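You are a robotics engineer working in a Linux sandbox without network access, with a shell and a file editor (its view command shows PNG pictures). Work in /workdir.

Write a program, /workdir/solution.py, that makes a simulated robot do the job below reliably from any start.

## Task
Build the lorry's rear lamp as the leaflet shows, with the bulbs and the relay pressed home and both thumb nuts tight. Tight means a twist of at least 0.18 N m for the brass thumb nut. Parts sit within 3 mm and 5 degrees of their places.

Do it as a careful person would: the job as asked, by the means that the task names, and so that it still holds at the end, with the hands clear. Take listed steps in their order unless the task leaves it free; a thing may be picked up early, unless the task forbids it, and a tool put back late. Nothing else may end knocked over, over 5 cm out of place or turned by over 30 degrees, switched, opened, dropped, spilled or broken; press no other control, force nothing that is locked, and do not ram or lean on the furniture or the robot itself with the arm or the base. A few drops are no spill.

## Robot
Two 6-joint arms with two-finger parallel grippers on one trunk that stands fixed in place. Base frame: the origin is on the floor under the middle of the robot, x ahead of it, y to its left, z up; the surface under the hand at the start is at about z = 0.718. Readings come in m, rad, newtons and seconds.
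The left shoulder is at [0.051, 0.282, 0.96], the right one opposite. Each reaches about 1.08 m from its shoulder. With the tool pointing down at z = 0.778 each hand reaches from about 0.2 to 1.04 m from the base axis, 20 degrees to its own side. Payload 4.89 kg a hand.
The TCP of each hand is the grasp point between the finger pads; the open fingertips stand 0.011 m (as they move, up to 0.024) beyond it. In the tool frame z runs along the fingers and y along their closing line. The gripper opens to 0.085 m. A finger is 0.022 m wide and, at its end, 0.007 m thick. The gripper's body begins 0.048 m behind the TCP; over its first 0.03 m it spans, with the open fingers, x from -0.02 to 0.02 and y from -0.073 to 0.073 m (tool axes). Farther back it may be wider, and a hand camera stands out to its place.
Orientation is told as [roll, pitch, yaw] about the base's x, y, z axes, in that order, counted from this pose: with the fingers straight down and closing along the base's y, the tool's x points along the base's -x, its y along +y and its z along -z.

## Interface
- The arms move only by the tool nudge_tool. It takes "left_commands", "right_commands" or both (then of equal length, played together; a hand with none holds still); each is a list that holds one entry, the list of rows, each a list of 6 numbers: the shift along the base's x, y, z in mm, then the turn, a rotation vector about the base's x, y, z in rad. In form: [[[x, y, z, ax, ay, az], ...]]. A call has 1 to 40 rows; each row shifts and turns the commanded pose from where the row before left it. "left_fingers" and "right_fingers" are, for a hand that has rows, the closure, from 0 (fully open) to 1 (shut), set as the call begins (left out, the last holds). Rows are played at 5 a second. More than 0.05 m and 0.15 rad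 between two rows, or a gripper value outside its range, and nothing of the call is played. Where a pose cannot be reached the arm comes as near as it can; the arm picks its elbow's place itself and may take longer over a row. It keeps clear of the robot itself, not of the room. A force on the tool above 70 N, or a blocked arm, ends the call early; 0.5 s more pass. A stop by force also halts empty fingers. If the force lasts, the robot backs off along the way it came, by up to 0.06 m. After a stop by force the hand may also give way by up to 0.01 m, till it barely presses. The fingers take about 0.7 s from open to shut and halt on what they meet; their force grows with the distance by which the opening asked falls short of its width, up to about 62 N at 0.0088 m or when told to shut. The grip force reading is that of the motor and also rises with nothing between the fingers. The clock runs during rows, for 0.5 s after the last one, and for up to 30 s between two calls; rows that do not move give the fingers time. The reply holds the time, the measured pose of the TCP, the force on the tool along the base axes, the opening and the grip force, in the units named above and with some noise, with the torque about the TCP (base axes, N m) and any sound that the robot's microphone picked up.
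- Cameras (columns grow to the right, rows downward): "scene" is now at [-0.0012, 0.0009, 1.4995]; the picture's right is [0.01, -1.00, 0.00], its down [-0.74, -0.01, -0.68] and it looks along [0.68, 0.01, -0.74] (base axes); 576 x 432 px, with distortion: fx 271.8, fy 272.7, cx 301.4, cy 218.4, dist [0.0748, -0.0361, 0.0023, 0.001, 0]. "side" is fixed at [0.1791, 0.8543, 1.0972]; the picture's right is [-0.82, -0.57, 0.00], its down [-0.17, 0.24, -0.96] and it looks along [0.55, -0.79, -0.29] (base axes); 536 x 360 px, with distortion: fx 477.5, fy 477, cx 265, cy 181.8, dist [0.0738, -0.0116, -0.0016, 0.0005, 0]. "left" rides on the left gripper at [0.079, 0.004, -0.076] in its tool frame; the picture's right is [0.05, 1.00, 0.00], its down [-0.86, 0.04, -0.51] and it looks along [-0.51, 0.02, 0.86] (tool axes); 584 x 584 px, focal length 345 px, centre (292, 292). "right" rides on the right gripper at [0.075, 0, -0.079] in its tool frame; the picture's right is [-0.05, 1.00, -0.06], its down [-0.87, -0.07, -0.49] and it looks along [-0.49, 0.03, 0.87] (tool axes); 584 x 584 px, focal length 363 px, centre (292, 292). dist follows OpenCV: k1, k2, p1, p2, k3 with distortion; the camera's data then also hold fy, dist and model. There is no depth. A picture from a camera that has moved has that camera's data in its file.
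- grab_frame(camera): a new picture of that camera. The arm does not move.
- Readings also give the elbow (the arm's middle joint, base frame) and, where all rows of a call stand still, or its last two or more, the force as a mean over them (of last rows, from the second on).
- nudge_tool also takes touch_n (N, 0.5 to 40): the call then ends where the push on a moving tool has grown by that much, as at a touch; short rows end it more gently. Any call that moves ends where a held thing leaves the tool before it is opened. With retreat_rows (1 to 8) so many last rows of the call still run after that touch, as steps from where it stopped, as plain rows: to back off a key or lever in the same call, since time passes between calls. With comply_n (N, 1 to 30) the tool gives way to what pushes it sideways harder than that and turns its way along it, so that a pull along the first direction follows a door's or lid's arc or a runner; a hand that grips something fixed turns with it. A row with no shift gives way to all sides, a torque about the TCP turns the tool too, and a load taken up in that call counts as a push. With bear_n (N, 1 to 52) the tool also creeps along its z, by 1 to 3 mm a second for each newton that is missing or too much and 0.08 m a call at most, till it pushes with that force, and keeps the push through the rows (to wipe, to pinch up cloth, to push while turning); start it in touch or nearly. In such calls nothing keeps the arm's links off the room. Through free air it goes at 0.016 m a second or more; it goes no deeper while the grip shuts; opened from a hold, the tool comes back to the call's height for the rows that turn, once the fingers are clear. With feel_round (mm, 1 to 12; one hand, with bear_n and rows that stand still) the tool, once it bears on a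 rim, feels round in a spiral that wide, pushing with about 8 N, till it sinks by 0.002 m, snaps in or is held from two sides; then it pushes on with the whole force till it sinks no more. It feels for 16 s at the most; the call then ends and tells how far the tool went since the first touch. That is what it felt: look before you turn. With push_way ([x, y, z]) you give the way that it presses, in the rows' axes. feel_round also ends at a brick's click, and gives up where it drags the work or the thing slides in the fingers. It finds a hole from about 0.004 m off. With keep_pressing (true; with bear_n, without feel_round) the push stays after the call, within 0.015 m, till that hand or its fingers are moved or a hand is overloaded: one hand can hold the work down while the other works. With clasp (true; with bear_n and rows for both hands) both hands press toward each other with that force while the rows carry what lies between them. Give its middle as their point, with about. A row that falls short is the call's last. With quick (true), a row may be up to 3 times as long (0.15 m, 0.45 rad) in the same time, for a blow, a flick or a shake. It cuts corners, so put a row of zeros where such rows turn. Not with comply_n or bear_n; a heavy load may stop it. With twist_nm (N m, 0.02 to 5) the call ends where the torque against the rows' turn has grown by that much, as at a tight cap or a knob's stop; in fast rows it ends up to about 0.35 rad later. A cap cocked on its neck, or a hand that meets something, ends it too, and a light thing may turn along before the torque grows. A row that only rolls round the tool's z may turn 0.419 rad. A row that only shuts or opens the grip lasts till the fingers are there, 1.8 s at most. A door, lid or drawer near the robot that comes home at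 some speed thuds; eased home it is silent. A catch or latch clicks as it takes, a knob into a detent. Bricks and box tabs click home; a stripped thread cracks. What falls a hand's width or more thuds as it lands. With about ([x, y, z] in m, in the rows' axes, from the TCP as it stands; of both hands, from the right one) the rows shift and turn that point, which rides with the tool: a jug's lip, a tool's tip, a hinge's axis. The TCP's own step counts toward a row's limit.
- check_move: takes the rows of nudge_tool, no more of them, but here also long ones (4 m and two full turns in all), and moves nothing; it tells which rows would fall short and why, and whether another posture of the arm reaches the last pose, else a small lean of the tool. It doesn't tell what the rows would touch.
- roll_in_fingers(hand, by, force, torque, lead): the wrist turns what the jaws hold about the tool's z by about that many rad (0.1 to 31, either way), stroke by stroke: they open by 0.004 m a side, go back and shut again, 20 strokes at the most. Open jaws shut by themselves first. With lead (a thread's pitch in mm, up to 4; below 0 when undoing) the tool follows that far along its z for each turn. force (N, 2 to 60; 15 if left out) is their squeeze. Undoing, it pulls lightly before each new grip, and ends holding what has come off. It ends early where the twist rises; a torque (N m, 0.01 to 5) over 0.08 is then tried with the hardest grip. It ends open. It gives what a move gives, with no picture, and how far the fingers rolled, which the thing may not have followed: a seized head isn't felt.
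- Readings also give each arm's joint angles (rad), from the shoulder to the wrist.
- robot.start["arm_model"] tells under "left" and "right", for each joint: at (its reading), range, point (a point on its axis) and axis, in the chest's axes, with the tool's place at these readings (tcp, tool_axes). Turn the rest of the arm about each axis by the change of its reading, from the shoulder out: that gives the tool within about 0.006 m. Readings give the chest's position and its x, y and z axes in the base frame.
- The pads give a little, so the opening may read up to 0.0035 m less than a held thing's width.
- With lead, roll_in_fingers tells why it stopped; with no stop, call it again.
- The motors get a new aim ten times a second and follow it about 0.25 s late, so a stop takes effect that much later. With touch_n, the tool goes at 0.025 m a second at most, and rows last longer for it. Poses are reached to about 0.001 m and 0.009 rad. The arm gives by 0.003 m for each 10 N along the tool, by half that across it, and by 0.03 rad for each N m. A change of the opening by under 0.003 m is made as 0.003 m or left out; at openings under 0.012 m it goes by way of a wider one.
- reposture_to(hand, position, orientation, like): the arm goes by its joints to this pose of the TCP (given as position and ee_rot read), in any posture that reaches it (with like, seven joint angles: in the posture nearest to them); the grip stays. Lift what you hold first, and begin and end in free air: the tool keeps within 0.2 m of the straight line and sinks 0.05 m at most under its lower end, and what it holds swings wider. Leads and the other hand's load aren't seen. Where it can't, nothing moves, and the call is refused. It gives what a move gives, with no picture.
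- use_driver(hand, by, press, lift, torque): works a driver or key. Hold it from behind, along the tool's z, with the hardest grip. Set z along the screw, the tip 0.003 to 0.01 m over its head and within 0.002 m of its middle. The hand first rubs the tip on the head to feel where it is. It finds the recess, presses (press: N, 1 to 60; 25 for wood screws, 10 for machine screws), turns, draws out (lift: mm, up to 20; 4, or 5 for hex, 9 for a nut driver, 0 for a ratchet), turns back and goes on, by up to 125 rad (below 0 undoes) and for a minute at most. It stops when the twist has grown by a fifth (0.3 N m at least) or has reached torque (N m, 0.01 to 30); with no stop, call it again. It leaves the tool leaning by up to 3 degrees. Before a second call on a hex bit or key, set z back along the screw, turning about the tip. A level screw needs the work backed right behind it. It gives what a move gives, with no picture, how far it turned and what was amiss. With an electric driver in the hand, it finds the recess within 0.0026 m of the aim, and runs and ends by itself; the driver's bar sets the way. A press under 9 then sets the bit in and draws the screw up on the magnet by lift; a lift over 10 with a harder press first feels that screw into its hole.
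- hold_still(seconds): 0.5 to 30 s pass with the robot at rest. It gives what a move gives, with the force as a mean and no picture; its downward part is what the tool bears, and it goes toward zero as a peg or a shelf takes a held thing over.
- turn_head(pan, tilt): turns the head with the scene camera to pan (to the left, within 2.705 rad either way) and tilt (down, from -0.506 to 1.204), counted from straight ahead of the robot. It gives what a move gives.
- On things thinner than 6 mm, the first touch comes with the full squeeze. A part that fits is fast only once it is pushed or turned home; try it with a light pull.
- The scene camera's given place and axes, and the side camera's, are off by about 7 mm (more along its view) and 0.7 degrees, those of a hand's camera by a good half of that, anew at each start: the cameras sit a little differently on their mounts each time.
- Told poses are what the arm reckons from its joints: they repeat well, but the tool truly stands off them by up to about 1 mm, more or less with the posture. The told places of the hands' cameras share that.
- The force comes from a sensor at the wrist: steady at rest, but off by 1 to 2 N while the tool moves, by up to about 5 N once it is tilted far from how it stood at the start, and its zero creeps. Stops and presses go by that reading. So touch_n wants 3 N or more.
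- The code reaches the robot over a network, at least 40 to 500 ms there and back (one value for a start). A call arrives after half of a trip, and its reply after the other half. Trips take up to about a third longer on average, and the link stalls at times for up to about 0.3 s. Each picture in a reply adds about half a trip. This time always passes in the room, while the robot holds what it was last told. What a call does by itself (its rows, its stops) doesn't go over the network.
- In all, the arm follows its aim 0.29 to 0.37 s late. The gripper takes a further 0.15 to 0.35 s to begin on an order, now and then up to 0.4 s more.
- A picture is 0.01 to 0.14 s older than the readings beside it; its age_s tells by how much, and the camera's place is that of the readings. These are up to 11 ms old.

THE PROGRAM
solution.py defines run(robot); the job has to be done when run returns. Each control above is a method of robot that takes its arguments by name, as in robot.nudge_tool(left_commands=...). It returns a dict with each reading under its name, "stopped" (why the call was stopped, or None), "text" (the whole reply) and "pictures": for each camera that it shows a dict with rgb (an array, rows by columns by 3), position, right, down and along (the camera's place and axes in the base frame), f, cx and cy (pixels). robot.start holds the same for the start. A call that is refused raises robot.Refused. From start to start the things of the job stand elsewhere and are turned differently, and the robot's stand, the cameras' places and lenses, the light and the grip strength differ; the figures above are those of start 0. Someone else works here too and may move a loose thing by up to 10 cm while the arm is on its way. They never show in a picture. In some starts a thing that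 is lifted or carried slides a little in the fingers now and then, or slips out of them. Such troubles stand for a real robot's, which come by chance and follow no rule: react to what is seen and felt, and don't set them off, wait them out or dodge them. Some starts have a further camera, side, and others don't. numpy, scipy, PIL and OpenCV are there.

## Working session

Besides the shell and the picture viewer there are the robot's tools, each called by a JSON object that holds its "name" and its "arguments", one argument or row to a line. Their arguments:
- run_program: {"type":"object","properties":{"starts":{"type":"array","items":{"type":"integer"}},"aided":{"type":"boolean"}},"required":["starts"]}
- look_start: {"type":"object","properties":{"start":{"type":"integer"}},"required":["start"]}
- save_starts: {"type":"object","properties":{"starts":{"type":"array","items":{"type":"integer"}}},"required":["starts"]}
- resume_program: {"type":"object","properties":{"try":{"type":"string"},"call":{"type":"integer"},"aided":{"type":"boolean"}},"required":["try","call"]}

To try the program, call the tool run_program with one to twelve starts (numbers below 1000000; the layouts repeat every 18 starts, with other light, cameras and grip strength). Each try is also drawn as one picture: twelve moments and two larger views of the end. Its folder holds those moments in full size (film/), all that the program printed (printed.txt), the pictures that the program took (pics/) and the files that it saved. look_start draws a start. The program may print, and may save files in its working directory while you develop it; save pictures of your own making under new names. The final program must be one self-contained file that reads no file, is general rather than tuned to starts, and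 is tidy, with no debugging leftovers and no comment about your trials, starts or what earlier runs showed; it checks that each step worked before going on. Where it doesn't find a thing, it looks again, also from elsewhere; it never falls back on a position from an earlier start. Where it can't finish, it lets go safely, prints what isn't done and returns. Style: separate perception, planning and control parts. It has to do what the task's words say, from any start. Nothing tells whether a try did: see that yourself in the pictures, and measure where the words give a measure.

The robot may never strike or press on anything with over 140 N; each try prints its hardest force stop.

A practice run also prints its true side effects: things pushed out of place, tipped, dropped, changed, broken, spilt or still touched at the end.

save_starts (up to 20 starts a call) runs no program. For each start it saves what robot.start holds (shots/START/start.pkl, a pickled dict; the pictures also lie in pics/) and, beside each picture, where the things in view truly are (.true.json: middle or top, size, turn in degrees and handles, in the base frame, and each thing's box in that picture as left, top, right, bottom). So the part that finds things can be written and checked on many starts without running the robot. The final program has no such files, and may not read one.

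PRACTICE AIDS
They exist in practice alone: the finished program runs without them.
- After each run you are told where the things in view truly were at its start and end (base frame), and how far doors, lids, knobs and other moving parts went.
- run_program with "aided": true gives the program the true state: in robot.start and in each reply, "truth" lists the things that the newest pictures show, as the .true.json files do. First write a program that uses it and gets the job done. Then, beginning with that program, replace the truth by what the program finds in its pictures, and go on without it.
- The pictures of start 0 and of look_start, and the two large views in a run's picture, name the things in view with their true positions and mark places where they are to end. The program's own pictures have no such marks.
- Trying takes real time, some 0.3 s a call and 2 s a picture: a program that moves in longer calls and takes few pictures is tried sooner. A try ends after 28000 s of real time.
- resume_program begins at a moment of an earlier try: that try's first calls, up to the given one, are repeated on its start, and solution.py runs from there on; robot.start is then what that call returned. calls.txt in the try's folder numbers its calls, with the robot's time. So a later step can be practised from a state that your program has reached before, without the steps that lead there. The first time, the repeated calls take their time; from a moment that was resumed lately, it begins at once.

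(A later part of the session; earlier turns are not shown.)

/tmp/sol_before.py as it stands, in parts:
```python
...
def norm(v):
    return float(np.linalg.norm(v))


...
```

{"name": "run_program", "arguments": {
  "starts": [236,237,238,239,240,241,242,243,244,245,246,247]
}}

```text
start 236: the program ran to its end; ended at 1559 s after 579 calls; force stops 0; side effects: none; picture: runs/039_start236/film.png
truly, at the start (base frame, m): lamp reflector middle [0.827, 0.376, 0.725], turned 173.0 degrees; amber lamp lens middle [0.849, -0.431, 0.748], turned -146.0 degrees; lamp reflector middle [0.658, 0.092, 0.725], turned -43.0 degrees; red lamp lens middle [0.758, -0.393, 0.748], turned 86.0 degrees; lamp reflector middle [0.964, 0.226, 0.734], turned -171.0 degrees; white lamp lens middle [0.644, -0.295, 0.744], turned -4.0 degrees; chrome lamp bezel middle [0.931, -0.06, 0.736], turned 81.0 degrees; lamp bulb middle [0.872, 0.14, 0.731], turned 119.0 degrees; lamp bulb middle [0.9, 0.263, 0.731], turned -56.0 degrees; lamp bulb middle [0.817, 0.135, 0.731], turned 170.0 degrees; brass thumb nut middle [0.936, -0.258, 0.728], turned -68.0 degrees; brass thumb nut middle [1.015, -0.355, 0.719], turned -147.0 degrees; flasher relay middle [0.822, -0.262, 0.735], turned -127.0 degrees; rear lamp housing middle [0.78, -0.062, 0.742], turned -93.0 degrees; teal bike shorts middle [0.769, -0.633, 0.745], its own corners (two of the hem, then the upper outer ends) [[0.722, -0.621, 0.713], [0.723, -0.739, 0.713], [0.831, -0.758, 0.716], [0.863, -0.61, 0.715]], the middle of its top edge [0.787, -0.711, 0.713], 19% lying open; lamp kit board middle [0.834, -0.064, 0.724], turned -93.0 degrees
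truly, at the end (base frame, m): lamp reflector middle [0.804, -0.063, 0.749], turned 113.0 degrees; amber lamp lens middle [0.807, 0.016, 0.764], turned -103.0 degrees; lamp reflector middle [0.8, -0.142, 0.749], turned -29.0 degrees; red lamp lens middle [0.803, -0.063, 0.764], turned 139.0 degrees; lamp reflector middle [0.807, 0.017, 0.749], turned 169.0 degrees; white lamp lens middle [0.8, -0.141, 0.764], turned 42.0 degrees; chrome lamp bezel middle [0.803, -0.063, 0.746], turned 87.0 degrees; lamp bulb middle [0.804, -0.063, 0.76], turned 152.0 degrees; lamp bulb middle [0.807, 0.017, 0.76], turned 50.0 degrees; lamp bulb middle [0.8, -0.142, 0.76], turned 149.0 degrees; brass thumb nut middle [0.81, 0.082, 0.758], turned -71.0 degrees; brass thumb nut middle [0.798, -0.208, 0.758], turned -168.0 degrees; flasher relay middle [0.737, -0.1, 0.754], turned -92.0 degrees; teal bike shorts middle [0.769, -0.633, 0.745], its own corners (two of the hem, then the upper outer ends) [[0.722, -0.621, 0.713], [0.723, -0.739, 0.713], [0.831, -0.758, 0.716], [0.863, -0.61, 0.715]], the middle of its top edge [0.787, -0.711, 0.713], 19% lying open
truly, parts that move: brown carton left bottom flap turns from 90 (shut) to 0 (open) degrees: 0 at the start, 0 to 0 on the way, 0 at the end; brown carton back wall turns from 90 (shut) to 0 (open) degrees: 178 at the start, 178 to 178 on the way, 178 at the end
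The lamp is built.

start 237: the program ran to its end; ended at 1326 s after 555 calls; force stops 0; side effects: none; picture: runs/039_start237/film.png
truly, at the start (base frame, m): lamp reflector middle [0.709, 0.331, 0.727], turned 5.0 degrees; amber lamp lens middle [0.737, -0.388, 0.751], turned 175.0 degrees; lamp reflector middle [0.816, 0.203, 0.736], turned 149.0 degrees; red lamp lens middle [0.585, -0.471, 0.751], turned -80.0 degrees; lamp reflector middle [0.834, 0.332, 0.727], turned 130.0 degrees; white lamp lens middle [0.408, -0.187, 0.742], turned 149.0 degrees; chrome lamp bezel middle [0.847, -0.103, 0.738], turned 77.0 degrees; lamp bulb middle [0.563, 0.025, 0.725], turned -56.0 degrees; lamp bulb middle [0.918, 0.175, 0.728], turned 24.0 degrees; lamp bulb middle [0.655, 0.103, 0.734], turned 72.0 degrees; brass thumb nut middle [0.788, -0.286, 0.731], turned -54.0 degrees; brass thumb nut middle [0.865, -0.33, 0.731], turned 155.0 degrees; flasher relay middle [0.895, -0.47, 0.728], turned 155.0 degrees; rear lamp housing middle [0.686, -0.109, 0.744], turned -93.0 degrees; lamp kit board middle [0.739, -0.112, 0.727], turned -93.0 degrees; teal bike shorts middle [0.669, -0.681, 0.747], its own corners (two of the hem, then the upper outer ends) [[0.622, -0.668, 0.716], [0.622, -0.786, 0.716], [0.73, -0.806, 0.719], [0.764, -0.658, 0.717]], the middle of its top edge [0.687, -0.758, 0.716], 19% lying open
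truly, at the end (base frame, m): lamp reflector middle [0.705, -0.191, 0.752], turned -62.0 degrees; amber lamp lens middle [0.714, -0.032, 0.767], turned -144.0 degrees; lamp reflector middle [0.714, -0.031, 0.752], turned 83.0 degrees; red lamp lens middle [0.71, -0.11, 0.767], turned -11.0 degrees; lamp reflector middle [0.71, -0.111, 0.752], turned 67.0 degrees; white lamp lens middle [0.706, -0.19, 0.767], turned 176.0 degrees; chrome lamp bezel middle [0.71, -0.111, 0.748], turned -93.0 degrees; lamp bulb middle [0.714, -0.031, 0.763], turned -133.0 degrees; lamp bulb middle [0.706, -0.19, 0.763], turned -179.0 degrees; lamp bulb middle [0.71, -0.111, 0.763], turned 179.0 degrees; brass thumb nut middle [0.718, 0.035, 0.761], turned -61.0 degrees; brass thumb nut middle [0.702, -0.256, 0.761], turned 163.0 degrees; flasher relay middle [0.642, -0.147, 0.757], turned -93.0 degrees; teal bike shorts middle [0.669, -0.681, 0.747], its own corners (two of the hem, then the upper outer ends) [[0.622, -0.668, 0.716], [0.622, -0.786, 0.716], [0.73, -0.806, 0.719], [0.764, -0.658, 0.717]], the middle of its top edge [0.687, -0.758, 0.716], 19% lying open
truly, parts that move: brown carton back bottom flap turns from 90 (shut) to 0 (open) degrees: 0 at the start, 0 to 0 on the way, 0 at the end; brown carton back wall turns from 90 (shut) to 0 (open) degrees: 178 at the start, 178 to 178 on the way, 178 at the end
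The lamp is built.

start 238: the program ran to its end; ended at 1447 s after 560 calls; force stops 0; side effects: none; picture: runs/039_start238/film.png
truly, at the start (base frame, m): lamp reflector middle [0.821, 0.34, 0.738], turned 155.0 degrees; amber lamp lens middle [0.731, -0.199, 0.753], turned -114.0 degrees; lamp reflector middle [0.843, 0.498, 0.729], turned -28.0 degrees; red lamp lens middle [0.857, -0.354, 0.75], turned -16.0 degrees; lamp reflector middle [0.954, 0.434, 0.735], turned -59.0 degrees; white lamp lens middle [0.62, -0.056, 0.744], turned -149.0 degrees; chrome lamp bezel middle [0.917, 0.066, 0.74], turned -93.0 degrees; lamp bulb middle [0.663, 0.464, 0.727], turned 95.0 degrees; lamp bulb middle [0.778, 0.243, 0.736], turned -63.0 degrees; lamp bulb middle [0.716, 0.236, 0.736], turned 15.0 degrees; brass thumb nut middle [1.07, -0.26, 0.724], turned -129.0 degrees; brass thumb nut middle [0.844, -0.183, 0.732], turned -82.0 degrees; flasher relay middle [0.939, -0.355, 0.73], turned -172.0 degrees; rear lamp housing middle [0.775, 0.036, 0.746], turned -86.0 degrees; lamp kit board middle [0.827, 0.039, 0.729], turned -86.0 degrees
truly, at the end (base frame, m): lamp reflector middle [0.798, 0.037, 0.753], turned 45.0 degrees; amber lamp lens middle [0.793, 0.115, 0.768], turned -94.0 degrees; lamp reflector middle [0.793, 0.115, 0.753], turned -72.0 degrees; red lamp lens middle [0.799, 0.037, 0.768], turned 100.0 degrees; lamp reflector middle [0.804, -0.04, 0.753], turned -150.0 degrees; white lamp lens middle [0.805, -0.04, 0.768], turned -106.0 degrees; chrome lamp bezel middle [0.799, 0.037, 0.75], turned -86.0 degrees; lamp bulb middle [0.793, 0.115, 0.764], turned 154.0 degrees; lamp bulb middle [0.804, -0.041,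 0.764], turned 145.0 degrees; lamp bulb middle [0.799, 0.037, 0.764], turned 157.0 degrees; brass thumb nut middle [0.789, 0.18, 0.762], turned 24.0 degrees; brass thumb nut middle [0.809, -0.105, 0.762], turned 146.0 degrees; flasher relay middle [0.737, -0.006, 0.758], turned -87.0 degrees
truly, parts that move: brown carton left bottom flap turns from 90 (shut) to 0 (open) degrees: 0 at the start, 0 to 0 on the way, 0 at the end; brown carton back wall turns from 90 (shut) to 0 (open) degrees: 178 at the start, 178 to 178 on the way, 178 at the end
The lamp is built.

start 239: the program ran to its end; ended at 1560 s after 601 calls; force stops 0; side effects: none; picture: runs/039_start239/film.png
truly, at the start (base frame, m): lamp reflector middle [0.67, 0.367, 0.732], turned 37.0 degrees; amber lamp lens middle [0.809, -0.353, 0.75], turned -140.0 degrees; lamp reflector middle [0.935, 0.221, 0.736], turned -178.0 degrees; red lamp lens middle [0.645, -0.327, 0.75], turned 20.0 degrees; lamp reflector middle [0.779, 0.448, 0.727], turned -95.0 degrees; white lamp lens middle [0.623, -0.209, 0.747], turned -92.0 degrees; chrome lamp bezel middle [0.916, -0.029, 0.738], turned 105.0 degrees; lamp bulb middle [0.696, 0.23, 0.734], turned -176.0 degrees; lamp bulb middle [0.848, 0.178, 0.734], turned -54.0 degrees; lamp bulb middle [0.795, 0.331, 0.734], turned 140.0 degrees; brass thumb nut middle [0.974, -0.348, 0.721], turned -179.0 degrees; brass thumb nut middle [0.903, -0.385, 0.73], turned 134.0 degrees; flasher relay middle [0.888, -0.442, 0.728], turned 43.0 degrees; teal bike shorts middle [0.72, -0.581, 0.747], its own corners (two of the hem, then the upper outer ends) [[0.674, -0.567, 0.715], [0.67, -0.685, 0.715], [0.777, -0.708, 0.719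], [0.815, -0.561, 0.717]], the middle of its top edge [0.735, -0.659, 0.715], 19% lying open; rear lamp housing middle [0.753, -0.011, 0.744], turned -95.0 degrees; lamp kit board middle [0.806, -0.015, 0.726], turned -95.0 degrees
truly, at the end (base frame, m): lamp reflector middle [0.77, -0.09, 0.751], turned -20.0 degrees; amber lamp lens middle [0.783, 0.067, 0.766], turned -98.0 degrees; lamp reflector middle [0.783, 0.066, 0.751], turned 135.0 degrees; red lamp lens middle [0.777, -0.011, 0.766], turned 65.0 degrees; lamp reflector middle [0.777, -0.012, 0.751], turned -167.0 degrees; white lamp lens middle [0.77, -0.09, 0.766], turned -28.0 degrees; chrome lamp bezel middle [0.776, -0.012, 0.748], turned 85.0 degrees; lamp bulb middle [0.771, -0.09, 0.762], turned 148.0 degrees; lamp bulb middle [0.777, -0.012, 0.762], turned 49.0 degrees; lamp bulb middle [0.783, 0.067, 0.762], turned 140.0 degrees; brass thumb nut middle [0.789, 0.131, 0.76], turned 166.0 degrees; brass thumb nut middle [0.766, -0.155, 0.76], turned 144.0 degrees; flasher relay middle [0.709, -0.046, 0.756], turned -95.0 degrees; teal bike shorts middle [0.72, -0.581, 0.747], its own corners (two of the hem, then the upper outer ends) [[0.674, -0.567, 0.715], [0.67, -0.685, 0.715], [0.777, -0.708, 0.719], [0.815, -0.561, 0.717]], the middle of its top edge [0.735, -0.659, 0.715], 19% lying open
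truly, parts that move: brown carton back bottom flap turns from 90 (shut) to 0 (open) degrees: 0 at the start, 0 to 0 on the way, 0 at the end; brown carton left bottom flap turns from 90 (shut) to 0 (open) degrees: 0 at the start, 0 to 0 on the way, 0 at the end; brown carton left wall turns from 90 (shut) to 0 (open) degrees: 2 at the start, 2 to 2 on the way, 2 at the end
The lamp is built.

start 240: the program ran to its end; ended at 1251 s after 522 calls; force stops 0; side effects: none; picture: runs/039_start240/film.png
truly, at the start (base frame, m): lamp reflector middle [0.408, 0.238, 0.728], turned -95.0 degrees; amber lamp lens middle [0.649, -0.099, 0.751], turned -114.0 degrees; lamp reflector middle [0.852, 0.562, 0.728], turned -103.0 degrees; red lamp lens middle [0.926, -0.158, 0.742], turned -73.0 degrees; lamp reflector middle [0.821, 0.341, 0.736], turned 138.0 degrees; white lamp lens middle [0.635, -0.192, 0.751], turned -179.0 degrees; chrome lamp bezel middle [0.798, 0.158, 0.738], turned 105.0 degrees; lamp bulb middle [0.904, 0.387, 0.726], turned -147.0 degrees; lamp bulb middle [0.534, 0.43, 0.726], turned -142.0 degrees; lamp bulb middle [0.662, 0.5, 0.734], turned -159.0 degrees; brass thumb nut middle [0.776, -0.093, 0.731], turned 130.0 degrees; brass thumb nut middle [0.715, -0.13, 0.731], turned 5.0 degrees; flasher relay middle [0.836, -0.245, 0.729], turned -149.0 degrees; rear lamp housing middle [0.658, 0.154, 0.744], turned -91.0 degrees; teal bike shorts middle [0.66, -0.417, 0.748], its own corners (two of the hem, then the upper outer ends) [[0.613, -0.406, 0.717], [0.616, -0.524, 0.717], [0.725, -0.54, 0.72], [0.753, -0.391, 0.718]], the middle of its top edge [0.68, -0.494, 0.717], 19% lying open; lamp kit board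 middle [0.71, 0.153, 0.727], turned -91.0 degrees
truly, at the end (base frame, m): lamp reflector middle [0.682, 0.154, 0.752], turned -116.0 degrees; amber lamp lens middle [0.683, 0.229, 0.766], turned -97.0 degrees; lamp reflector middle [0.68, 0.078, 0.752], turned 147.0 degrees; red lamp lens middle [0.682, 0.154, 0.766], turned -87.0 degrees; lamp reflector middle [0.683, 0.229, 0.752], turned 93.0 degrees; white lamp lens middle [0.68, 0.077, 0.766], turned -140.0 degrees; chrome lamp bezel middle [0.682, 0.154, 0.748], turned 89.0 degrees; lamp bulb middle [0.682, 0.154, 0.762], turned 139.0 degrees; lamp bulb middle [0.68, 0.078, 0.762], turned -171.0 degrees; lamp bulb middle [0.683, 0.23, 0.762], turned 157.0 degrees; brass thumb nut middle [0.679, 0.015, 0.76], turned -79.0 degrees; brass thumb nut middle [0.685, 0.292, 0.76], turned -77.0 degrees; flasher relay middle [0.618, 0.117, 0.756], turned -91.0 degrees; teal bike shorts middle [0.66, -0.417, 0.748], its own corners (two of the hem, then the upper outer ends) [[0.613, -0.406, 0.717], [0.616, -0.524, 0.717], [0.725, -0.54, 0.72], [0.753, -0.391, 0.718]], the middle of its top edge [0.68, -0.494, 0.717], 19% lying open; folded orange bike shorts middle [0.487, -0.739, 0.739], turned 0.0 degrees; folded black bike shorts middle [0.49, -0.758, 0.723], turned -2.0 degrees
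truly, parts that move: brown carton back bottom flap turns from 90 (shut) to 0 (open) degrees: 0 at the start, 0 to 0 on the way, 0 at the end
The lamp is built.

start 241: the program ran to its end; ended at 1373 s after 573 calls; force stops 0; side effects: none; picture: runs/039_start241/film.png
truly, at the start (base frame, m): lamp reflector middle [0.665, 0.425, 0.73], turned 94.0 degrees; amber lamp lens middle [0.628, -0.394, 0.752], turned 62.0 degrees; lamp reflector middle [0.529, 0.196, 0.73], turned 144.0 degrees; red lamp lens middle [0.779, -0.408, 0.751], turned -81.0 degrees; lamp reflector middle [0.756, 0.445, 0.73], turned -140.0 degrees; white lamp lens middle [0.608, -0.216, 0.754], turned 11.0 degrees; chrome lamp bezel middle [0.846, -0.019, 0.741], turned 109.0 degrees; lamp bulb middle [0.8, 0.303, 0.737], turned -7.0 degrees; lamp bulb middle [0.662, 0.19, 0.737], turned 176.0 degrees; lamp bulb middle [0.882, 0.407, 0.728], turned -39.0 degrees; brass thumb nut middle [0.963, -0.405, 0.725], turned -8.0 degrees; brass thumb nut middle [0.852, -0.183, 0.734], turned -159.0 degrees; flasher relay middle [0.924, -0.266, 0.731], turned 121.0 degrees; rear lamp housing middle [0.691, -0.001, 0.747], turned -92.0 degrees; lamp kit board middle [0.744, -0.002, 0.73], turned -92.0 degrees; teal bike shorts middle [0.687, -0.572, 0.75], its own corners (two of the hem, then the upper outer ends) [[0.639, -0.56, 0.719], [0.641, -0.678, 0.719], [0.75, -0.696, 0.722], [0.78, -0.547, 0.72]], the middle of its top edge [0.705, -0.649, 0.719], 19% lying open
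truly, at the end (base frame, m): lamp reflector middle [0.712, -0.08, 0.755], turned 14.0 degrees; amber lamp lens middle [0.718, 0.078, 0.77], turned 169.0 degrees; lamp reflector middle [0.718, 0.077, 0.755], turned 126.0 degrees; red lamp lens middle [0.714, -0.002, 0.77], turned 27.0 degrees; lamp reflector middle [0.714, -0.002, 0.755], turned 166.0 degrees; white lamp lens middle [0.713, -0.08, 0.77], turned 51.0 degrees; chrome lamp bezel middle [0.715, -0.001, 0.751], turned 88.0 degrees; lamp bulb middle [0.717, 0.078, 0.766], turned 27.0 degrees; lamp bulb middle [0.715, -0.001, 0.766], turned 149.0 degrees; lamp bulb middle [0.712, -0.08, 0.766], turned 57.0 degrees; brass thumb nut middle [0.719, 0.143, 0.763], turned -30.0 degrees; brass thumb nut middle [0.71, -0.146, 0.763], turned 143.0 degrees; flasher relay middle [0.648, -0.039, 0.759], turned -92.0 degrees; teal bike shorts middle [0.687, -0.572, 0.75], its own corners (two of the hem, then the upper outer ends) [[0.639, -0.56, 0.719], [0.641, -0.678, 0.719], [0.75, -0.696, 0.722], [0.78, -0.547, 0.72]], the middle of its top edge [0.705, -0.649, 0.719], 19% lying open
The lamp is built.

start 242: the program ran to its end; ended at 1207 s after 515 calls; force stops 0; side effects: none; picture: runs/039_start242/film.png
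truly, at the start (base frame, m): lamp reflector middle [0.832, 0.185, 0.735], turned 142.0 degrees; amber lamp lens middle [0.476, -0.484, 0.741], turned -131.0 degrees; lamp reflector middle [0.94, 0.124, 0.735], turned 61.0 degrees; red lamp lens middle [0.638, -0.328, 0.749], turned 22.0 degrees; lamp reflector middle [0.691, 0.119, 0.735], turned -18.0 degrees; white lamp lens middle [0.739, -0.498, 0.749], turned 10.0 degrees; chrome lamp bezel middle [0.886, -0.148, 0.737], turned -97.0 degrees; lamp bulb middle [0.834, 0.299, 0.725], turned 0.0 degrees; lamp bulb middle [0.669, 0.179, 0.727], turned 147.0 degrees; lamp bulb middle [0.634, -0.068, 0.725], turned -43.0 degrees; brass thumb nut middle [0.885, -0.518, 0.73], turned -115.0 degrees; brass thumb nut middle [0.803, -0.355, 0.73], turned 166.0 degrees; flasher relay middle [0.812, -0.403, 0.736], turned 128.0 degrees; rear lamp housing middle [0.738, -0.13, 0.743], turned -97.0 degrees; lamp kit board middle [0.789, -0.136, 0.726], turned -97.0 degrees; teal bike shorts middle [0.681, -0.699, 0.747], its own corners (two of the hem, then the upper outer ends) [[0.635, -0.683, 0.715], [0.627, -0.801, 0.715], [0.733, -0.827, 0.719], [0.777, -0.682, 0.717]], the middle of its top edge [0.693, -0.777, 0.716], 19% lying open
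truly, at the end (base frame, m): lamp reflector middle [0.769, -0.057, 0.75], turned 106.0 degrees; amber lamp lens middle [0.769, -0.057, 0.765], turned -70.0 degrees; lamp reflector middle [0.76, -0.132, 0.75], turned 92.0 degrees; red lamp lens middle [0.761, -0.132, 0.765], turned 71.0 degrees; lamp reflector middle [0.752, -0.207, 0.75], turned 42.0 degrees; white lamp lens middle [0.752, -0.207, 0.765], turned 74.0 degrees; chrome lamp bezel middle [0.76, -0.132, 0.747], turned -96.0 degrees; lamp bulb middle [0.769, -0.057, 0.761], turned -24.0 degrees; lamp bulb middle [0.752, -0.208, 0.761], turned 177.0 degrees; lamp bulb middle [0.761, -0.132, 0.761], turned -72.0 degrees; brass thumb nut middle [0.776, 0.006, 0.758], turned 29.0 degrees; brass thumb nut middle [0.745, -0.27, 0.758], turned -37.0 degrees; flasher relay middle [0.694, -0.163, 0.755], turned -97.0 degrees; teal bike shorts middle [0.681, -0.699, 0.747], its own corners (two of the hem, then the upper outer ends) [[0.635, -0.683, 0.715], [0.627, -0.801, 0.715], [0.733, -0.827, 0.719], [0.777, -0.682, 0.717]], the middle of its top edge [0.693, -0.777, 0.716], 19% lying open
truly, parts that move: brown carton left bottom flap turns from 90 (shut) to 0 (open) degrees: 0 at the start, 0 to 0 on the way, 0 at the end; brown carton back bottom flap turns from 90 (shut) to 0 (open) degrees: 0 at the start, 0 to 0 on the way, 0 at the end
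The lamp is built.

start 243: the program ran to its end; ended at 1397 s after 550 calls; force stops 0; side effects: none; picture: runs/039_start243/film.png
truly, at the start (base frame, m): lamp reflector middle [0.609, 0.426, 0.739], turned -22.0 degrees; amber lamp lens middle [0.74, -0.121, 0.754], turned -124.0 degrees; lamp reflector middle [0.563, 0.246, 0.736], turned 100.0 degrees; red lamp lens middle [0.773, -0.281, 0.754], turned 4.0 degrees; lamp reflector middle [0.792, 0.447, 0.739], turned -58.0 degrees; white lamp lens middle [0.628, -0.151, 0.754], turned -16.0 degrees; chrome lamp bezel middle [0.856, 0.123, 0.741], turned 89.0 degrees; lamp bulb middle [0.745, 0.342, 0.752], turned -78.0 degrees; lamp bulb middle [0.661, 0.53, 0.728], turned 80.0 degrees; lamp bulb middle [0.804, 0.327, 0.737], turned -147.0 degrees; brass thumb nut middle [1.069, -0.205, 0.725], turned -57.0 degrees; brass thumb nut middle [0.864, -0.106, 0.734], turned 116.0 degrees; flasher relay middle [0.902, -0.199, 0.74], turned -118.0 degrees; rear lamp housing middle [0.692, 0.085, 0.747], turned -83.0 degrees; teal bike shorts middle [0.776, -0.48, 0.75], its own corners (two of the hem, then the upper outer ends) [[0.727, -0.475, 0.719], [0.747, -0.592, 0.719], [0.857, -0.592, 0.722], [0.864, -0.441, 0.72]], the middle of its top edge [0.806, -0.553, 0.719], 19% lying open; lamp kit board middle [0.745, 0.092, 0.73], turned -83.0 degrees
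truly, at the end (base frame, m): lamp reflector middle [0.716, 0.088, 0.755], turned -77.0 degrees; amber lamp lens middle [0.706, 0.167, 0.77], turned -126.0 degrees; lamp reflector middle [0.725, 0.009, 0.755], turned 53.0 degrees; red lamp lens middle [0.716, 0.088, 0.77], turned 64.0 degrees; lamp reflector middle [0.706, 0.167, 0.755], turned -109.0 degrees; white lamp lens middle [0.726, 0.009, 0.77], turned 37.0 degrees; chrome lamp bezel middle [0.716, 0.088, 0.751], turned 97.0 degrees; lamp bulb middle [0.726, 0.01, 0.766], turned -91.0 degrees; lamp bulb middle [0.706, 0.167, 0.766], turned 25.0 degrees; lamp bulb middle [0.716, 0.088, 0.766], turned 165.0 degrees; brass thumb nut middle [0.699, 0.232, 0.763], turned -105.0 degrees; brass thumb nut middle [0.733, -0.055, 0.763], turned 178.0 degrees; flasher relay middle [0.656, 0.041, 0.759], turned -83.0 degrees; teal bike shorts middle [0.776, -0.48, 0.75], its own corners (two of the hem, then the upper outer ends) [[0.727, -0.475, 0.719], [0.747, -0.592, 0.719], [0.857, -0.592, 0.722], [0.864, -0.441, 0.72]], the middle of its top edge [0.806, -0.553, 0.719], 19% lying open
truly, parts that move: brown carton back bottom flap turns from 90 (shut) to 0 (open) degrees: 0 at the start, 0 to 0 on the way, 0 at the end; brown carton back wall turns from 90 (shut) to 0 (open) degrees: 178 at the start, 178 to 178 on the way, 178 at the end
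The lamp is built.

start 244: the program ran to its end; ended at 1192 s after 533 calls; force stops 0; side effects: none; picture: runs/039_start244/film.png
truly, at the start (base frame, m): lamp reflector middle [0.838, 0.418, 0.727], turned 87.0 degrees; amber lamp lens middle [0.838, -0.223, 0.75], turned 66.0 degrees; lamp reflector middle [0.665, 0.27, 0.735], turned -34.0 degrees; red lamp lens middle [0.652, -0.341, 0.75], turned -177.0 degrees; lamp reflector middle [0.904, 0.359, 0.735], turned -77.0 degrees; white lamp lens middle [0.587, -0.171, 0.746], turned -74.0 degrees; chrome lamp bezel middle [0.861, -0.022, 0.737], turned -76.0 degrees; lamp bulb middle [0.853, 0.278, 0.733], turned 104.0 degrees; lamp bulb middle [0.747, 0.348, 0.733], turned 72.0 degrees; lamp bulb middle [0.915, 0.231, 0.733], turned -27.0 degrees; brass thumb nut middle [0.783, -0.381, 0.73], turned -143.0 degrees; brass thumb nut middle [1.001, -0.34, 0.721], turned 61.0 degrees; flasher relay middle [0.754, -0.204, 0.736], turned 133.0 degrees; rear lamp housing middle [0.719, -0.012, 0.743], turned -93.0 degrees; lamp kit board middle [0.772, -0.015, 0.726], turned -93.0 degrees
truly, at the end (base frame, m): lamp reflector middle [0.743, -0.014, 0.751], turned 11.0 degrees; amber lamp lens middle [0.747, 0.064, 0.766], turned 88.0 degrees; lamp reflector middle [0.739, -0.093, 0.751], turned -52.0 degrees; red lamp lens middle [0.743, -0.014, 0.766], turned -132.0 degrees; lamp reflector middle [0.747, 0.065, 0.751], turned -115.0 degrees; white lamp lens middle [0.739, -0.093, 0.766], turned -10.0 degrees; chrome lamp bezel middle [0.743, -0.013, 0.747], turned -93.0 degrees; lamp bulb middle [0.739, -0.093, 0.762], turned 147.0 degrees; lamp bulb middle [0.747, 0.065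, 0.762], turned 150.0 degrees; lamp bulb middle [0.743, -0.014, 0.762], turned 46.0 degrees; brass thumb nut middle [0.735, -0.157, 0.759], turned 150.0 degrees; brass thumb nut middle [0.751, 0.13, 0.759], turned 31.0 degrees; flasher relay middle [0.676, -0.05, 0.756], turned -93.0 degrees; teal bike shorts middle [0.7, -0.583, 0.747], its own corners (two of the hem, then the upper outer ends) [[0.653, -0.57, 0.715], [0.652, -0.689, 0.715], [0.76, -0.709, 0.718], [0.794, -0.561, 0.717]], the middle of its top edge [0.717, -0.661, 0.715], 19% lying open
truly, parts that move: brown carton back wall turns from 90 (shut) to 0 (open) degrees: 178 at the start, 178 to 178 on the way, 178 at the end
The lamp is built.

start 245: the program ran to its end; ended at 1549 s after 562 calls; force stops 0; side effects: none; picture: runs/039_start245/film.png
truly, at the start (base frame, m): lamp reflector middle [0.655, 0.136, 0.729], turned -16.0 degrees; amber lamp lens middle [0.779, -0.413, 0.752], turned -83.0 degrees; lamp reflector middle [0.842, 0.24, 0.738], turned -27.0 degrees; red lamp lens middle [0.962, -0.391, 0.748], turned -153.0 degrees; lamp reflector middle [1.042, 0.195, 0.729], turned 167.0 degrees; white lamp lens middle [0.634, -0.208, 0.743], turned 107.0 degrees; chrome lamp bezel middle [0.943, -0.089, 0.739], turned -105.0 degrees; lamp bulb middle [0.866, 0.357, 0.727], turned -3.0 degrees; lamp bulb middle [0.799, 0.369, 0.727], turned 52.0 degrees; lamp bulb middle [0.878, 0.13, 0.736], turned -39.0 degrees; brass thumb nut middle [0.909, -0.315, 0.732], turned -80.0 degrees; brass thumb nut middle [0.823, -0.349, 0.732], turned -150.0 degrees; flasher relay middle [0.853, -0.414, 0.739], turned -120.0 degrees; teal bike shorts middle [0.739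, -0.625, 0.75], its own corners (two of the hem, then the upper outer ends) [[0.693, -0.61, 0.718], [0.686, -0.728, 0.718], [0.793, -0.753, 0.721], [0.834, -0.607, 0.72]], the middle of its top edge [0.752, -0.703, 0.718], 19% lying open; rear lamp housing middle [0.786, -0.055, 0.745], turned -96.0 degrees
truly, at the end (base frame, m): lamp reflector middle [0.808, -0.058, 0.753], turned 21.0 degrees; amber lamp lens middle [0.816, 0.017, 0.767], turned -38.0 degrees; lamp reflector middle [0.816, 0.017, 0.753], turned -144.0 degrees; red lamp lens middle [0.808, -0.058, 0.767], turned -97.0 degrees; lamp reflector middle [0.8, -0.133, 0.753], turned 121.0 degrees; white lamp lens middle [0.8, -0.132, 0.767], turned 151.0 degrees; chrome lamp bezel middle [0.808, -0.057, 0.749], turned -96.0 degrees; lamp bulb middle [0.808, -0.058, 0.763], turned 142.0 degrees; lamp bulb middle [0.816, 0.017, 0.763], turned 26.0 degrees; lamp bulb middle [0.8, -0.132, 0.763], turned 153.0 degrees; brass thumb nut middle [0.823, 0.078, 0.76], turned -45.0 degrees; brass thumb nut middle [0.794, -0.194, 0.76], turned -85.0 degrees; flasher relay middle [0.743, -0.088, 0.757], turned -96.0 degrees; teal bike shorts middle [0.739, -0.625, 0.75], its own corners (two of the hem, then the upper outer ends) [[0.693, -0.61, 0.718], [0.686, -0.728, 0.718], [0.793, -0.753, 0.721], [0.834, -0.607, 0.72]], the middle of its top edge [0.752, -0.703, 0.718], 19% lying open
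truly, parts that move: brown carton left bottom flap turns from 90 (shut) to 0 (open) degrees: 0 at the start, 0 to 0 on the way, 0 at the end; brown carton back bottom flap turns from 90 (shut) to 0 (open) degrees: 0 at the start, 0 to 0 on the way, 0 at the end
The lamp is built.

start 246: the program ran to its end; ended at 1315 s after 554 calls; force stops 0; side effects: none; picture: runs/039_start246/film.png
truly, at the start (base frame, m): lamp reflector middle [0.729, 0.411, 0.726], turned 57.0 degrees; amber lamp lens middle [0.534, -0.223, 0.74], turned 106.0 degrees; lamp reflector middle [0.701, 0.282, 0.734], turned -33.0 degrees; red lamp lens middle [0.84, -0.449, 0.74], turned 65.0 degrees; lamp reflector middle [0.839, 0.212, 0.734], turned 161.0 degrees; white lamp lens middle [0.618, -0.374, 0.749], turned -81.0 degrees; chrome lamp bezel middle [0.869, -0.054, 0.736], turned -74.0 degrees; lamp bulb middle [0.637, 0.217, 0.732], turned -54.0 degrees; lamp bulb middle [0.602, 0.093, 0.724], turned 34.0 degrees; lamp bulb middle [0.797, 0.148, 0.732], turned -125.0 degrees; brass thumb nut middle [0.804, -0.327, 0.729], turned -52.0 degrees; brass thumb nut middle [0.847, -0.303, 0.729], turned 131.0 degrees; flasher relay middle [0.815, -0.229, 0.735], turned -119.0 degrees; rear lamp housing middle [0.709, -0.034, 0.742], turned -92.0 degrees; lamp kit board middle [0.76, -0.035, 0.725], turned -92.0 degrees
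truly, at the end (base frame, m): lamp reflector middle [0.731, -0.034, 0.75], turned -6.0 degrees; amber lamp lens middle [0.734, 0.042, 0.764], turned 132.0 degrees; lamp reflector middle [0.734, 0.042, 0.75], turned -127.0 degrees; red lamp lens middle [0.731, -0.034, 0.764], turned 123.0 degrees; lamp reflector middle [0.729, -0.111, 0.75], turned 87.0 degrees; white lamp lens middle [0.729, -0.11, 0.764], turned -22.0 degrees; chrome lamp bezel middle [0.731, -0.035, 0.746], turned -92.0 degrees; lamp bulb middle [0.734, 0.042, 0.76], turned 28.0 degrees; lamp bulb middle [0.729, -0.111, 0.76], turned 88.0 degrees; lamp bulb middle [0.731, -0.034, 0.76], turned 30.0 degrees; brass thumb nut middle [0.727, -0.173, 0.758], turned 107.0 degrees; brass thumb nut middle [0.736, 0.105, 0.758], turned -166.0 degrees; flasher relay middle [0.667, -0.07, 0.754], turned -92.0 degrees; teal bike shorts middle [0.702, -0.605, 0.746], its own corners (two of the hem, then the upper outer ends) [[0.655, -0.593, 0.715], [0.656, -0.711, 0.715], [0.765, -0.729, 0.718], [0.796, -0.58, 0.716]], the middle of its top edge [0.721, -0.682, 0.715], 19% lying open
truly, parts that move: brown carton left wall turns from 90 (shut) to 0 (open) degrees: 2 at the start, 2 to 2 on the way, 2 at the end; brown carton back bottom flap turns from 90 (shut) to 0 (open) degrees: 0 at the start, 0 to 0 on the way, 0 at the end
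The lamp is built.

start 247: the program ran to its end; ended at 1327 s after 528 calls; force stops 0; side effects: none; picture: runs/039_start247/film.png
truly, at the start (base frame, m): lamp reflector middle [0.704, 0.313, 0.733], turned 136.0 degrees; amber lamp lens middle [0.832, -0.288, 0.748], turned 57.0 degrees; lamp reflector middle [0.948, 0.428, 0.724], turned -17.0 degrees; red lamp lens middle [0.658, -0.333, 0.748], turned 45.0 degrees; lamp reflector middle [0.968, 0.235, 0.732], turned -50.0 degrees; white lamp lens middle [0.711, -0.254, 0.748], turned -101.0 degrees; chrome lamp bezel middle [0.895, -0.044, 0.735], turned 97.0 degrees; lamp bulb middle [0.787, 0.393, 0.722], turned -127.0 degrees; lamp bulb middle [0.622, 0.214, 0.722], turned 45.0 degrees; lamp bulb middle [0.87, 0.312, 0.731], turned -106.0 degrees; brass thumb nut middle [0.93, -0.407, 0.728], turned 22.0 degrees; brass thumb nut middle [0.98, -0.313, 0.719], turned 102.0 degrees; flasher relay middle [0.809, -0.463, 0.725], turned 59.0 degrees; rear lamp housing middle [0.745, -0.018, 0.741], turned -93.0 degrees; lamp kit board middle [0.799, -0.02, 0.724], turned -93.0 degrees
truly, at the end (base frame, m): lamp reflector middle [0.769, -0.019, 0.749], turned 120.0 degrees; amber lamp lens middle [0.772, 0.06, 0.764], turned 93.0 degrees; lamp reflector middle [0.773, 0.061, 0.749], turned -61.0 degrees; red lamp lens middle [0.769, -0.019, 0.764], turned 84.0 degrees; lamp reflector middle [0.765, -0.098, 0.749], turned -101.0 degrees; white lamp lens middle [0.765, -0.099, 0.764], turned -56.0 degrees; chrome lamp bezel middle [0.769, -0.019, 0.745], turned 87.0 degrees; lamp bulb middle [0.769, -0.019, 0.76], turned 149.0 degrees; lamp bulb middle [0.765, -0.099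, 0.76], turned 90.0 degrees; lamp bulb middle [0.773, 0.061, 0.76], turned 148.0 degrees; brass thumb nut middle [0.762, -0.165, 0.758], turned 37.0 degrees; brass thumb nut middle [0.776, 0.127, 0.758], turned 57.0 degrees; flasher relay middle [0.701, -0.056, 0.754], turned -93.0 degrees; teal bike shorts middle [0.732, -0.589, 0.744], its own corners (two of the hem, then the upper outer ends) [[0.685, -0.576, 0.712], [0.685, -0.695, 0.712], [0.794, -0.714, 0.716], [0.826, -0.566, 0.714]], the middle of its top edge [0.75, -0.666, 0.713], 19% lying open
truly, parts that move: brown carton back bottom flap turns from 90 (shut) to 0 (open) degrees: 0 at the start, 0 to 0 on the way, 0 at the end
The lamp is built.
```

```bash
cd /workdir && ls runs/039_start236 && for s in 236 237 238 239 240 241 242 243 244 245 246 247; do echo "== $s: $(cat runs/039_start$s/printed.txt | head -5)"; done; head -5 runs/039_start236/calls.txt | cut -c1-300; tail -40 runs/039_start236/calls.txt | cut -c1-220
```

```text
calls.txt
film
film.png
pics
printed.txt
solution.py
== 236: The lamp is built.
== 237: The lamp is built.
== 238: The lamp is built.
== 239: The lamp is built.
== 240: The lamp is built.
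== 241: The lamp is built.
== 242: The lamp is built.
== 243: The lamp is built.
== 244: The lamp is built.
== 245: The lamp is built.
== 246: The lamp is built.
== 247: The lamp is built.
1 2.5 s nudge_tool
2 5.0 s nudge_tool
3 5.4 s grab_frame
4 9.7 s nudge_tool
5 10.0 s grab_frame
540 1493.4 s grab_frame
541 1496.2 s nudge_tool
542 1497.5 s nudge_tool
543 1499.5 s nudge_tool
544 1500.7 s nudge_tool
545 1505.3 s nudge_tool
546 1506.7 s nudge_tool
547 1508.1 s nudge_tool
548 1509.4 s nudge_tool
549 1510.8 s nudge_tool
550 1513.5 s nudge_tool
551 1514.6 s nudge_tool
552 1516.4 s nudge_tool
553 1517.6 s nudge_tool
554 1519.6 s nudge_tool
555 1519.9 s grab_frame
556 1522.1 s nudge_tool
557 1522.4 s grab_frame
558 1524.7 s nudge_tool
559 1526.2 s nudge_tool
560 1529.0 s nudge_tool
561 1530.2 s nudge_tool
562 1531.3 s nudge_tool
563 1532.5 s nudge_tool
564 1533.7 s nudge_tool
565 1534.9 s nudge_tool
566 1536.2 s nudge_tool
567 1537.4 s nudge_tool
568 1538.5 s nudge_tool
569 1539.7 s nudge_tool
570 1540.9 s nudge_tool
571 1542.1 s nudge_tool
572 1543.3 s nudge_tool
573 1545.5 s nudge_tool
574 1549.0 s nudge_tool
575 1550.8 s nudge_tool
576 1551.2 s grab_frame
577 1553.3 s nudge_tool
578 1553.7 s grab_frame
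579 1558.6 s nudge_tool
```

View /workdir/runs/039_start247/film.png

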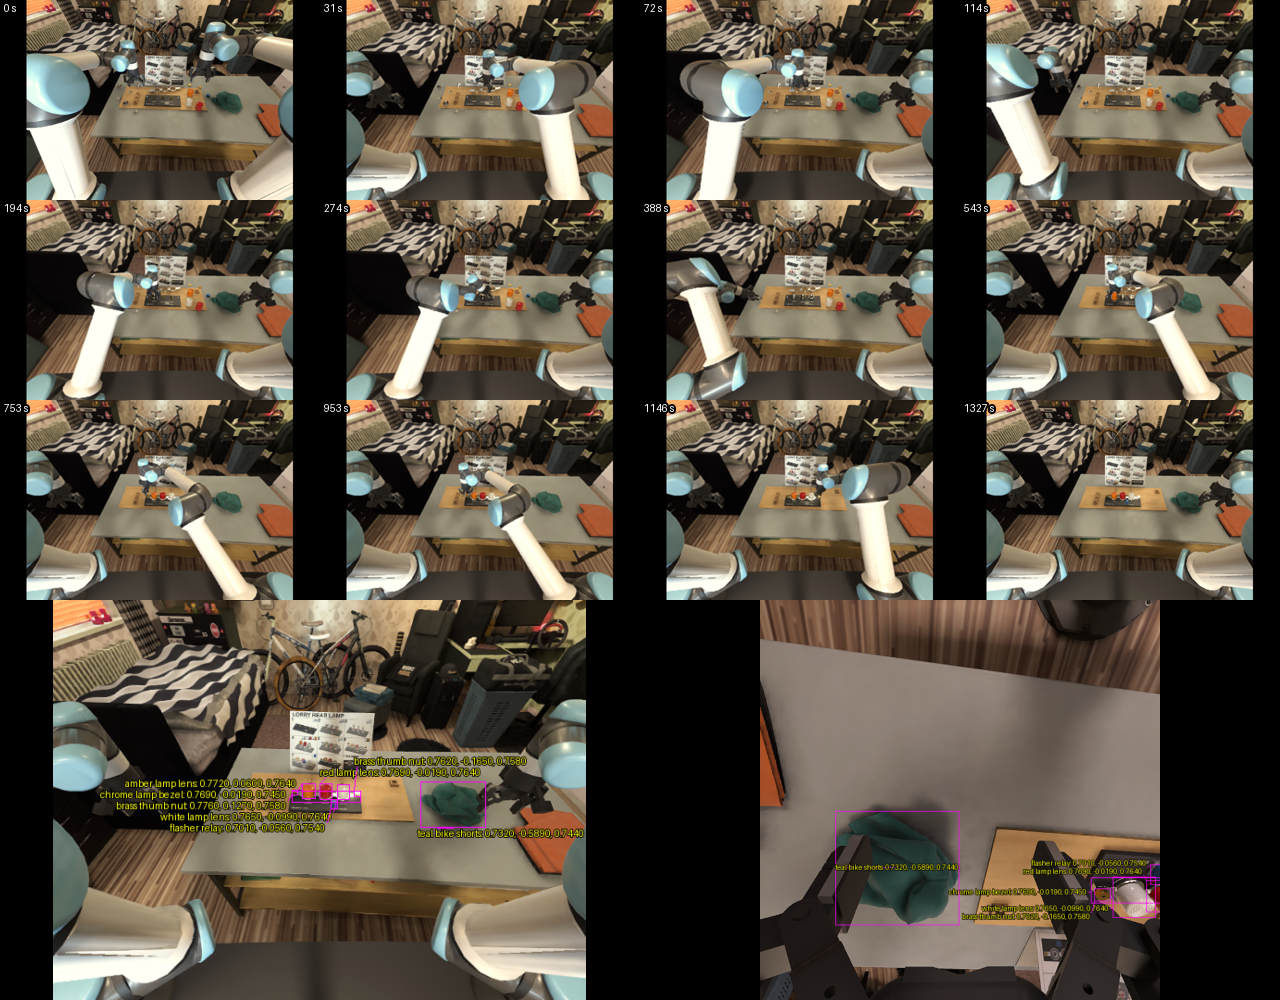

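```bash
cd /workdir && cat > dev/endcheck.py <<'EOF'
import numpy as np
def check(name, H, yaw, lens, bez, bulbs, refl, nuts, relay):
    a=np.radians(yaw+90); R=np.array([[np.cos(a),np.sin(a),0],[-np.sin(a),np.cos(a),0],[0,0,1]])
    f=lambda p:(R@(np.array(p[:3])-H))*1000
    s=lambda ps:sorted([f(p) for p in ps],key=lambda v:-v[1])
    L=[f(p) for p in lens];B=s(bulbs);F=s(refl);N=s(nuts);Z=f(bez);Y=f(relay)
    k=(N[0][1]-N[1][1])/290
    seat=[np.array([23.5*k,y*k]) for y in (79.3,0,-79.3)]
    off=max(np.linalg.norm(v[:2]-c) for G in (L,B,F) for v,c in zip(G,seat))
    d=lambda x:(x-yaw+90)%180-90
    print(name,'worst seat off %.1f'%off,'bezel off %.1f turn %d z %.0f'%(np.linalg.norm(Z[:2]-seat[1]),d(bez[3]),Z[2]),
      'relay (%.0f,%.0f,%.0f) turn %d'%(Y[0]/k,Y[1]/k,Y[2],relay[3]-yaw),'z refl',[round(v[2]) for v in F],'bulb',[round(v[2]) for v in B],'lens',[round(v[2]) for v in L],'nut',[round(v[2]) for v in N])
EOF
cat > /tmp/c39.py <<'EOF'
exec(open('/workdir/dev/endcheck.py').read())
check(236,[.78,-.062,.742],-93,[[.807,.016,.764],[.803,-.063,.764],[.8,-.141,.764]],[.803,-.063,.746,87],[[.804,-.063,.76],[.807,.017,.76],[.8,-.142,.76]],[[.804,-.063,.749],[.8,-.142,.749],[.807,.017,.749]],[[.81,.082,.758],[.798,-.208,.758]],[.737,-.1,.754,-92])
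check(237,[.686,-.109,.744],-93,[[.714,-.032,.767],[.71,-.11,.767],[.706,-.19,.767]],[.71,-.111,.748,-93],[[.714,-.031,.763],[.706,-.19,.763],[.71,-.111,.763]],[[.705,-.191,.752],[.714,-.031,.752],[.71,-.111,.752]],[[.718,.035,.761],[.702,-.256,.761]],[.642,-.147,.757,-93])
check(238,[.775,.036,.746],-86,[[.793,.115,.768],[.799,.037,.768],[.805,-.04,.768]],[.799,.037,.75,-86],[[.793,.115,.764],[.804,-.041,.764],[.799,.037,.764]],[[.798,.037,.753],[.793,.115,.753],[.804,-.04,.753]],[[.789,.18,.762],[.809,-.105,.762]],[.737,-.006,.758,-87])
check(239,[.753,-.011,.744],-95,[[.783,.067,.766],[.777,-.011,.766],[.77,-.09,.766]],[.776,-.012,.748,85],[[.771,-.09,.762],[.777,-.012,.762],[.783,.067,.762]],[[.77,-.09,.751],[.783,.066,.751],[.777,-.012,.751]],[[.789,.131,.76],[.766,-.155,.76]],[.709,-.046,.756,-95])
check(240,[.658,.154,.744],-91,[[.683,.229,.766],[.682,.154,.766],[.68,.077,.766]],[.682,.154,.748,89],[[.682,.154,.762],[.68,.078,.762],[.683,.23,.762]],[[.682,.154,.752],[.68,.078,.752],[.683,.229,.752]],[[.679,.015,.76],[.685,.292,.76]],[.618,.117,.756,-91])
check(241,[.691,-.001,.747],-92,[[.718,.078,.77],[.714,-.002,.77],[.713,-.08,.77]],[.715,-.001,.751,88],[[.717,.078,.766],[.715,-.001,.766],[.712,-.08,.766]],[[.712,-.08,.755],[.718,.077,.755],[.714,-.002,.755]],[[.719,.143,.763],[.71,-.146,.763]],[.648,-.039,.759,-92])
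check(242,[.738,-.13,.743],-97,[[.769,-.057,.765],[.761,-.132,.765],[.752,-.207,.765]],[.76,-.132,.747,-96],[[.769,-.057,.761],[.752,-.208,.761],[.761,-.132,.761]],[[.769,-.057,.75],[.76,-.132,.75],[.752,-.207,.75]],[[.776,.006,.758],[.745,-.27,.758]],[.694,-.163,.755,-97])
check(243,[.692,.085,.747],-83,[[.706,.167,.77],[.716,.088,.77],[.726,.009,.77]],[.716,.088,.751,97],[[.726,.01,.766],[.706,.167,.766],[.716,.088,.766]],[[.716,.088,.755],[.725,.009,.755],[.706,.167,.755]],[[.699,.232,.763],[.733,-.055,.763]],[.656,.041,.759,-83])
check(244,[.719,-.012,.743],-93,[[.747,.064,.766],[.743,-.014,.766],[.739,-.093,.766]],[.743,-.013,.747,-93],[[.739,-.093,.762],[.747,.065,.762],[.743,-.014,.762]],[[.743,-.014,.751],[.739,-.093,.751],[.747,.065,.751]],[[.735,-.157,.759],[.751,.13,.759]],[.676,-.05,.756,-93])
check(245,[.786,-.055,.745],-96,[[.816,.017,.767],[.808,-.058,.767],[.8,-.132,.767]],[.808,-.057,.749,-96],[[.808,-.058,.763],[.816,.017,.763],[.8,-.132,.763]],[[.808,-.058,.753],[.816,.017,.753],[.8,-.133,.753]],[[.823,.078,.76],[.794,-.194,.76]],[.743,-.088,.757,-96])
check(246,[.709,-.034,.742],-92,[[.734,.042,.764],[.731,-.034,.764],[.729,-.11,.764]],[.731,-.035,.746,-92],[[.734,.042,.76],[.729,-.111,.76],[.731,-.034,.76]],[[.731,-.034,.75],[.734,.042,.75],[.729,-.111,.75]],[[.727,-.173,.758],[.736,.105,.758]],[.667,-.07,.754,-92])
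check(247,[.745,-.018,.741],-93,[[.772,.06,.764],[.769,-.019,.764],[.765,-.099,.764]],[.769,-.019,.745,87],[[.769,-.019,.76],[.765,-.099,.76],[.773,.061,.76]],[[.769,-.019,.749],[.773,.061,.749],[.765,-.098,.749]],[[.762,-.165,.758],[.776,.127,.758]],[.701,-.056,.754,-93])
EOF
python3 /tmp/c39.py
```

```text
236 worst seat off 1.6 bezel off 0.5 turn 0 z 4 relay (-41,-40,12) turn 1 z refl [7, 7, 7] bulb [18, 18, 18] lens [22, 22, 22] nut [16, 16]
237 worst seat off 1.4 bezel off 0.9 turn 0 z 4 relay (-42,-40,13) turn 0 z refl [8, 8, 8] bulb [19, 19, 19] lens [23, 23, 23] nut [17, 17]
238 worst seat off 1.5 bezel off 1.1 turn 0 z 4 relay (-41,-40,12) turn -1 z refl [7, 7, 7] bulb [18, 18, 18] lens [22, 22, 22] nut [16, 16]
239 worst seat off 2.2 bezel off 1.0 turn 0 z 4 relay (-41,-39,12) turn 0 z refl [7, 7, 7] bulb [18, 18, 18] lens [22, 22, 22] nut [16, 16]
240 worst seat off 1.6 bezel off 1.6 turn 0 z 4 relay (-41,-39,12) turn 0 z refl [8, 8, 8] bulb [18, 18, 18] lens [22, 22, 22] nut [16, 16]
241 worst seat off 1.6 bezel off 1.0 turn 0 z 4 relay (-42,-40,12) turn 0 z refl [8, 8, 8] bulb [19, 19, 19] lens [23, 23, 23] nut [16, 16]
242 worst seat off 1.4 bezel off 0.8 turn 1 z 4 relay (-41,-40,12) turn 0 z refl [7, 7, 7] bulb [18, 18, 18] lens [22, 22, 22] nut [15, 15]
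243 worst seat off 1.3 bezel off 0.8 turn 0 z 4 relay (-41,-39,12) turn 0 z refl [8, 8, 8] bulb [19, 19, 19] lens [23, 23, 23] nut [16, 16]
244 worst seat off 1.5 bezel off 0.8 turn 0 z 4 relay (-41,-41,13) turn 0 z refl [8, 8, 8] bulb [19, 19, 19] lens [23, 23, 23] nut [16, 16]
245 worst seat off 1.3 bezel off 0.3 turn 0 z 4 relay (-42,-40,12) turn 0 z refl [8, 8, 8] bulb [18, 18, 18] lens [22, 22, 22] nut [15, 15]
246 worst seat off 0.9 bezel off 0.6 turn 0 z 4 relay (-42,-39,12) turn 0 z refl [8, 8, 8] bulb [18, 18, 18] lens [22, 22, 22] nut [16, 16]
247 worst seat off 1.2 bezel off 0.4 turn 0 z 4 relay (-42,-40,13) turn 0 z refl [8, 8, 8] bulb [19, 19, 19] lens [23, 23, 23] nut [17, 17]
```

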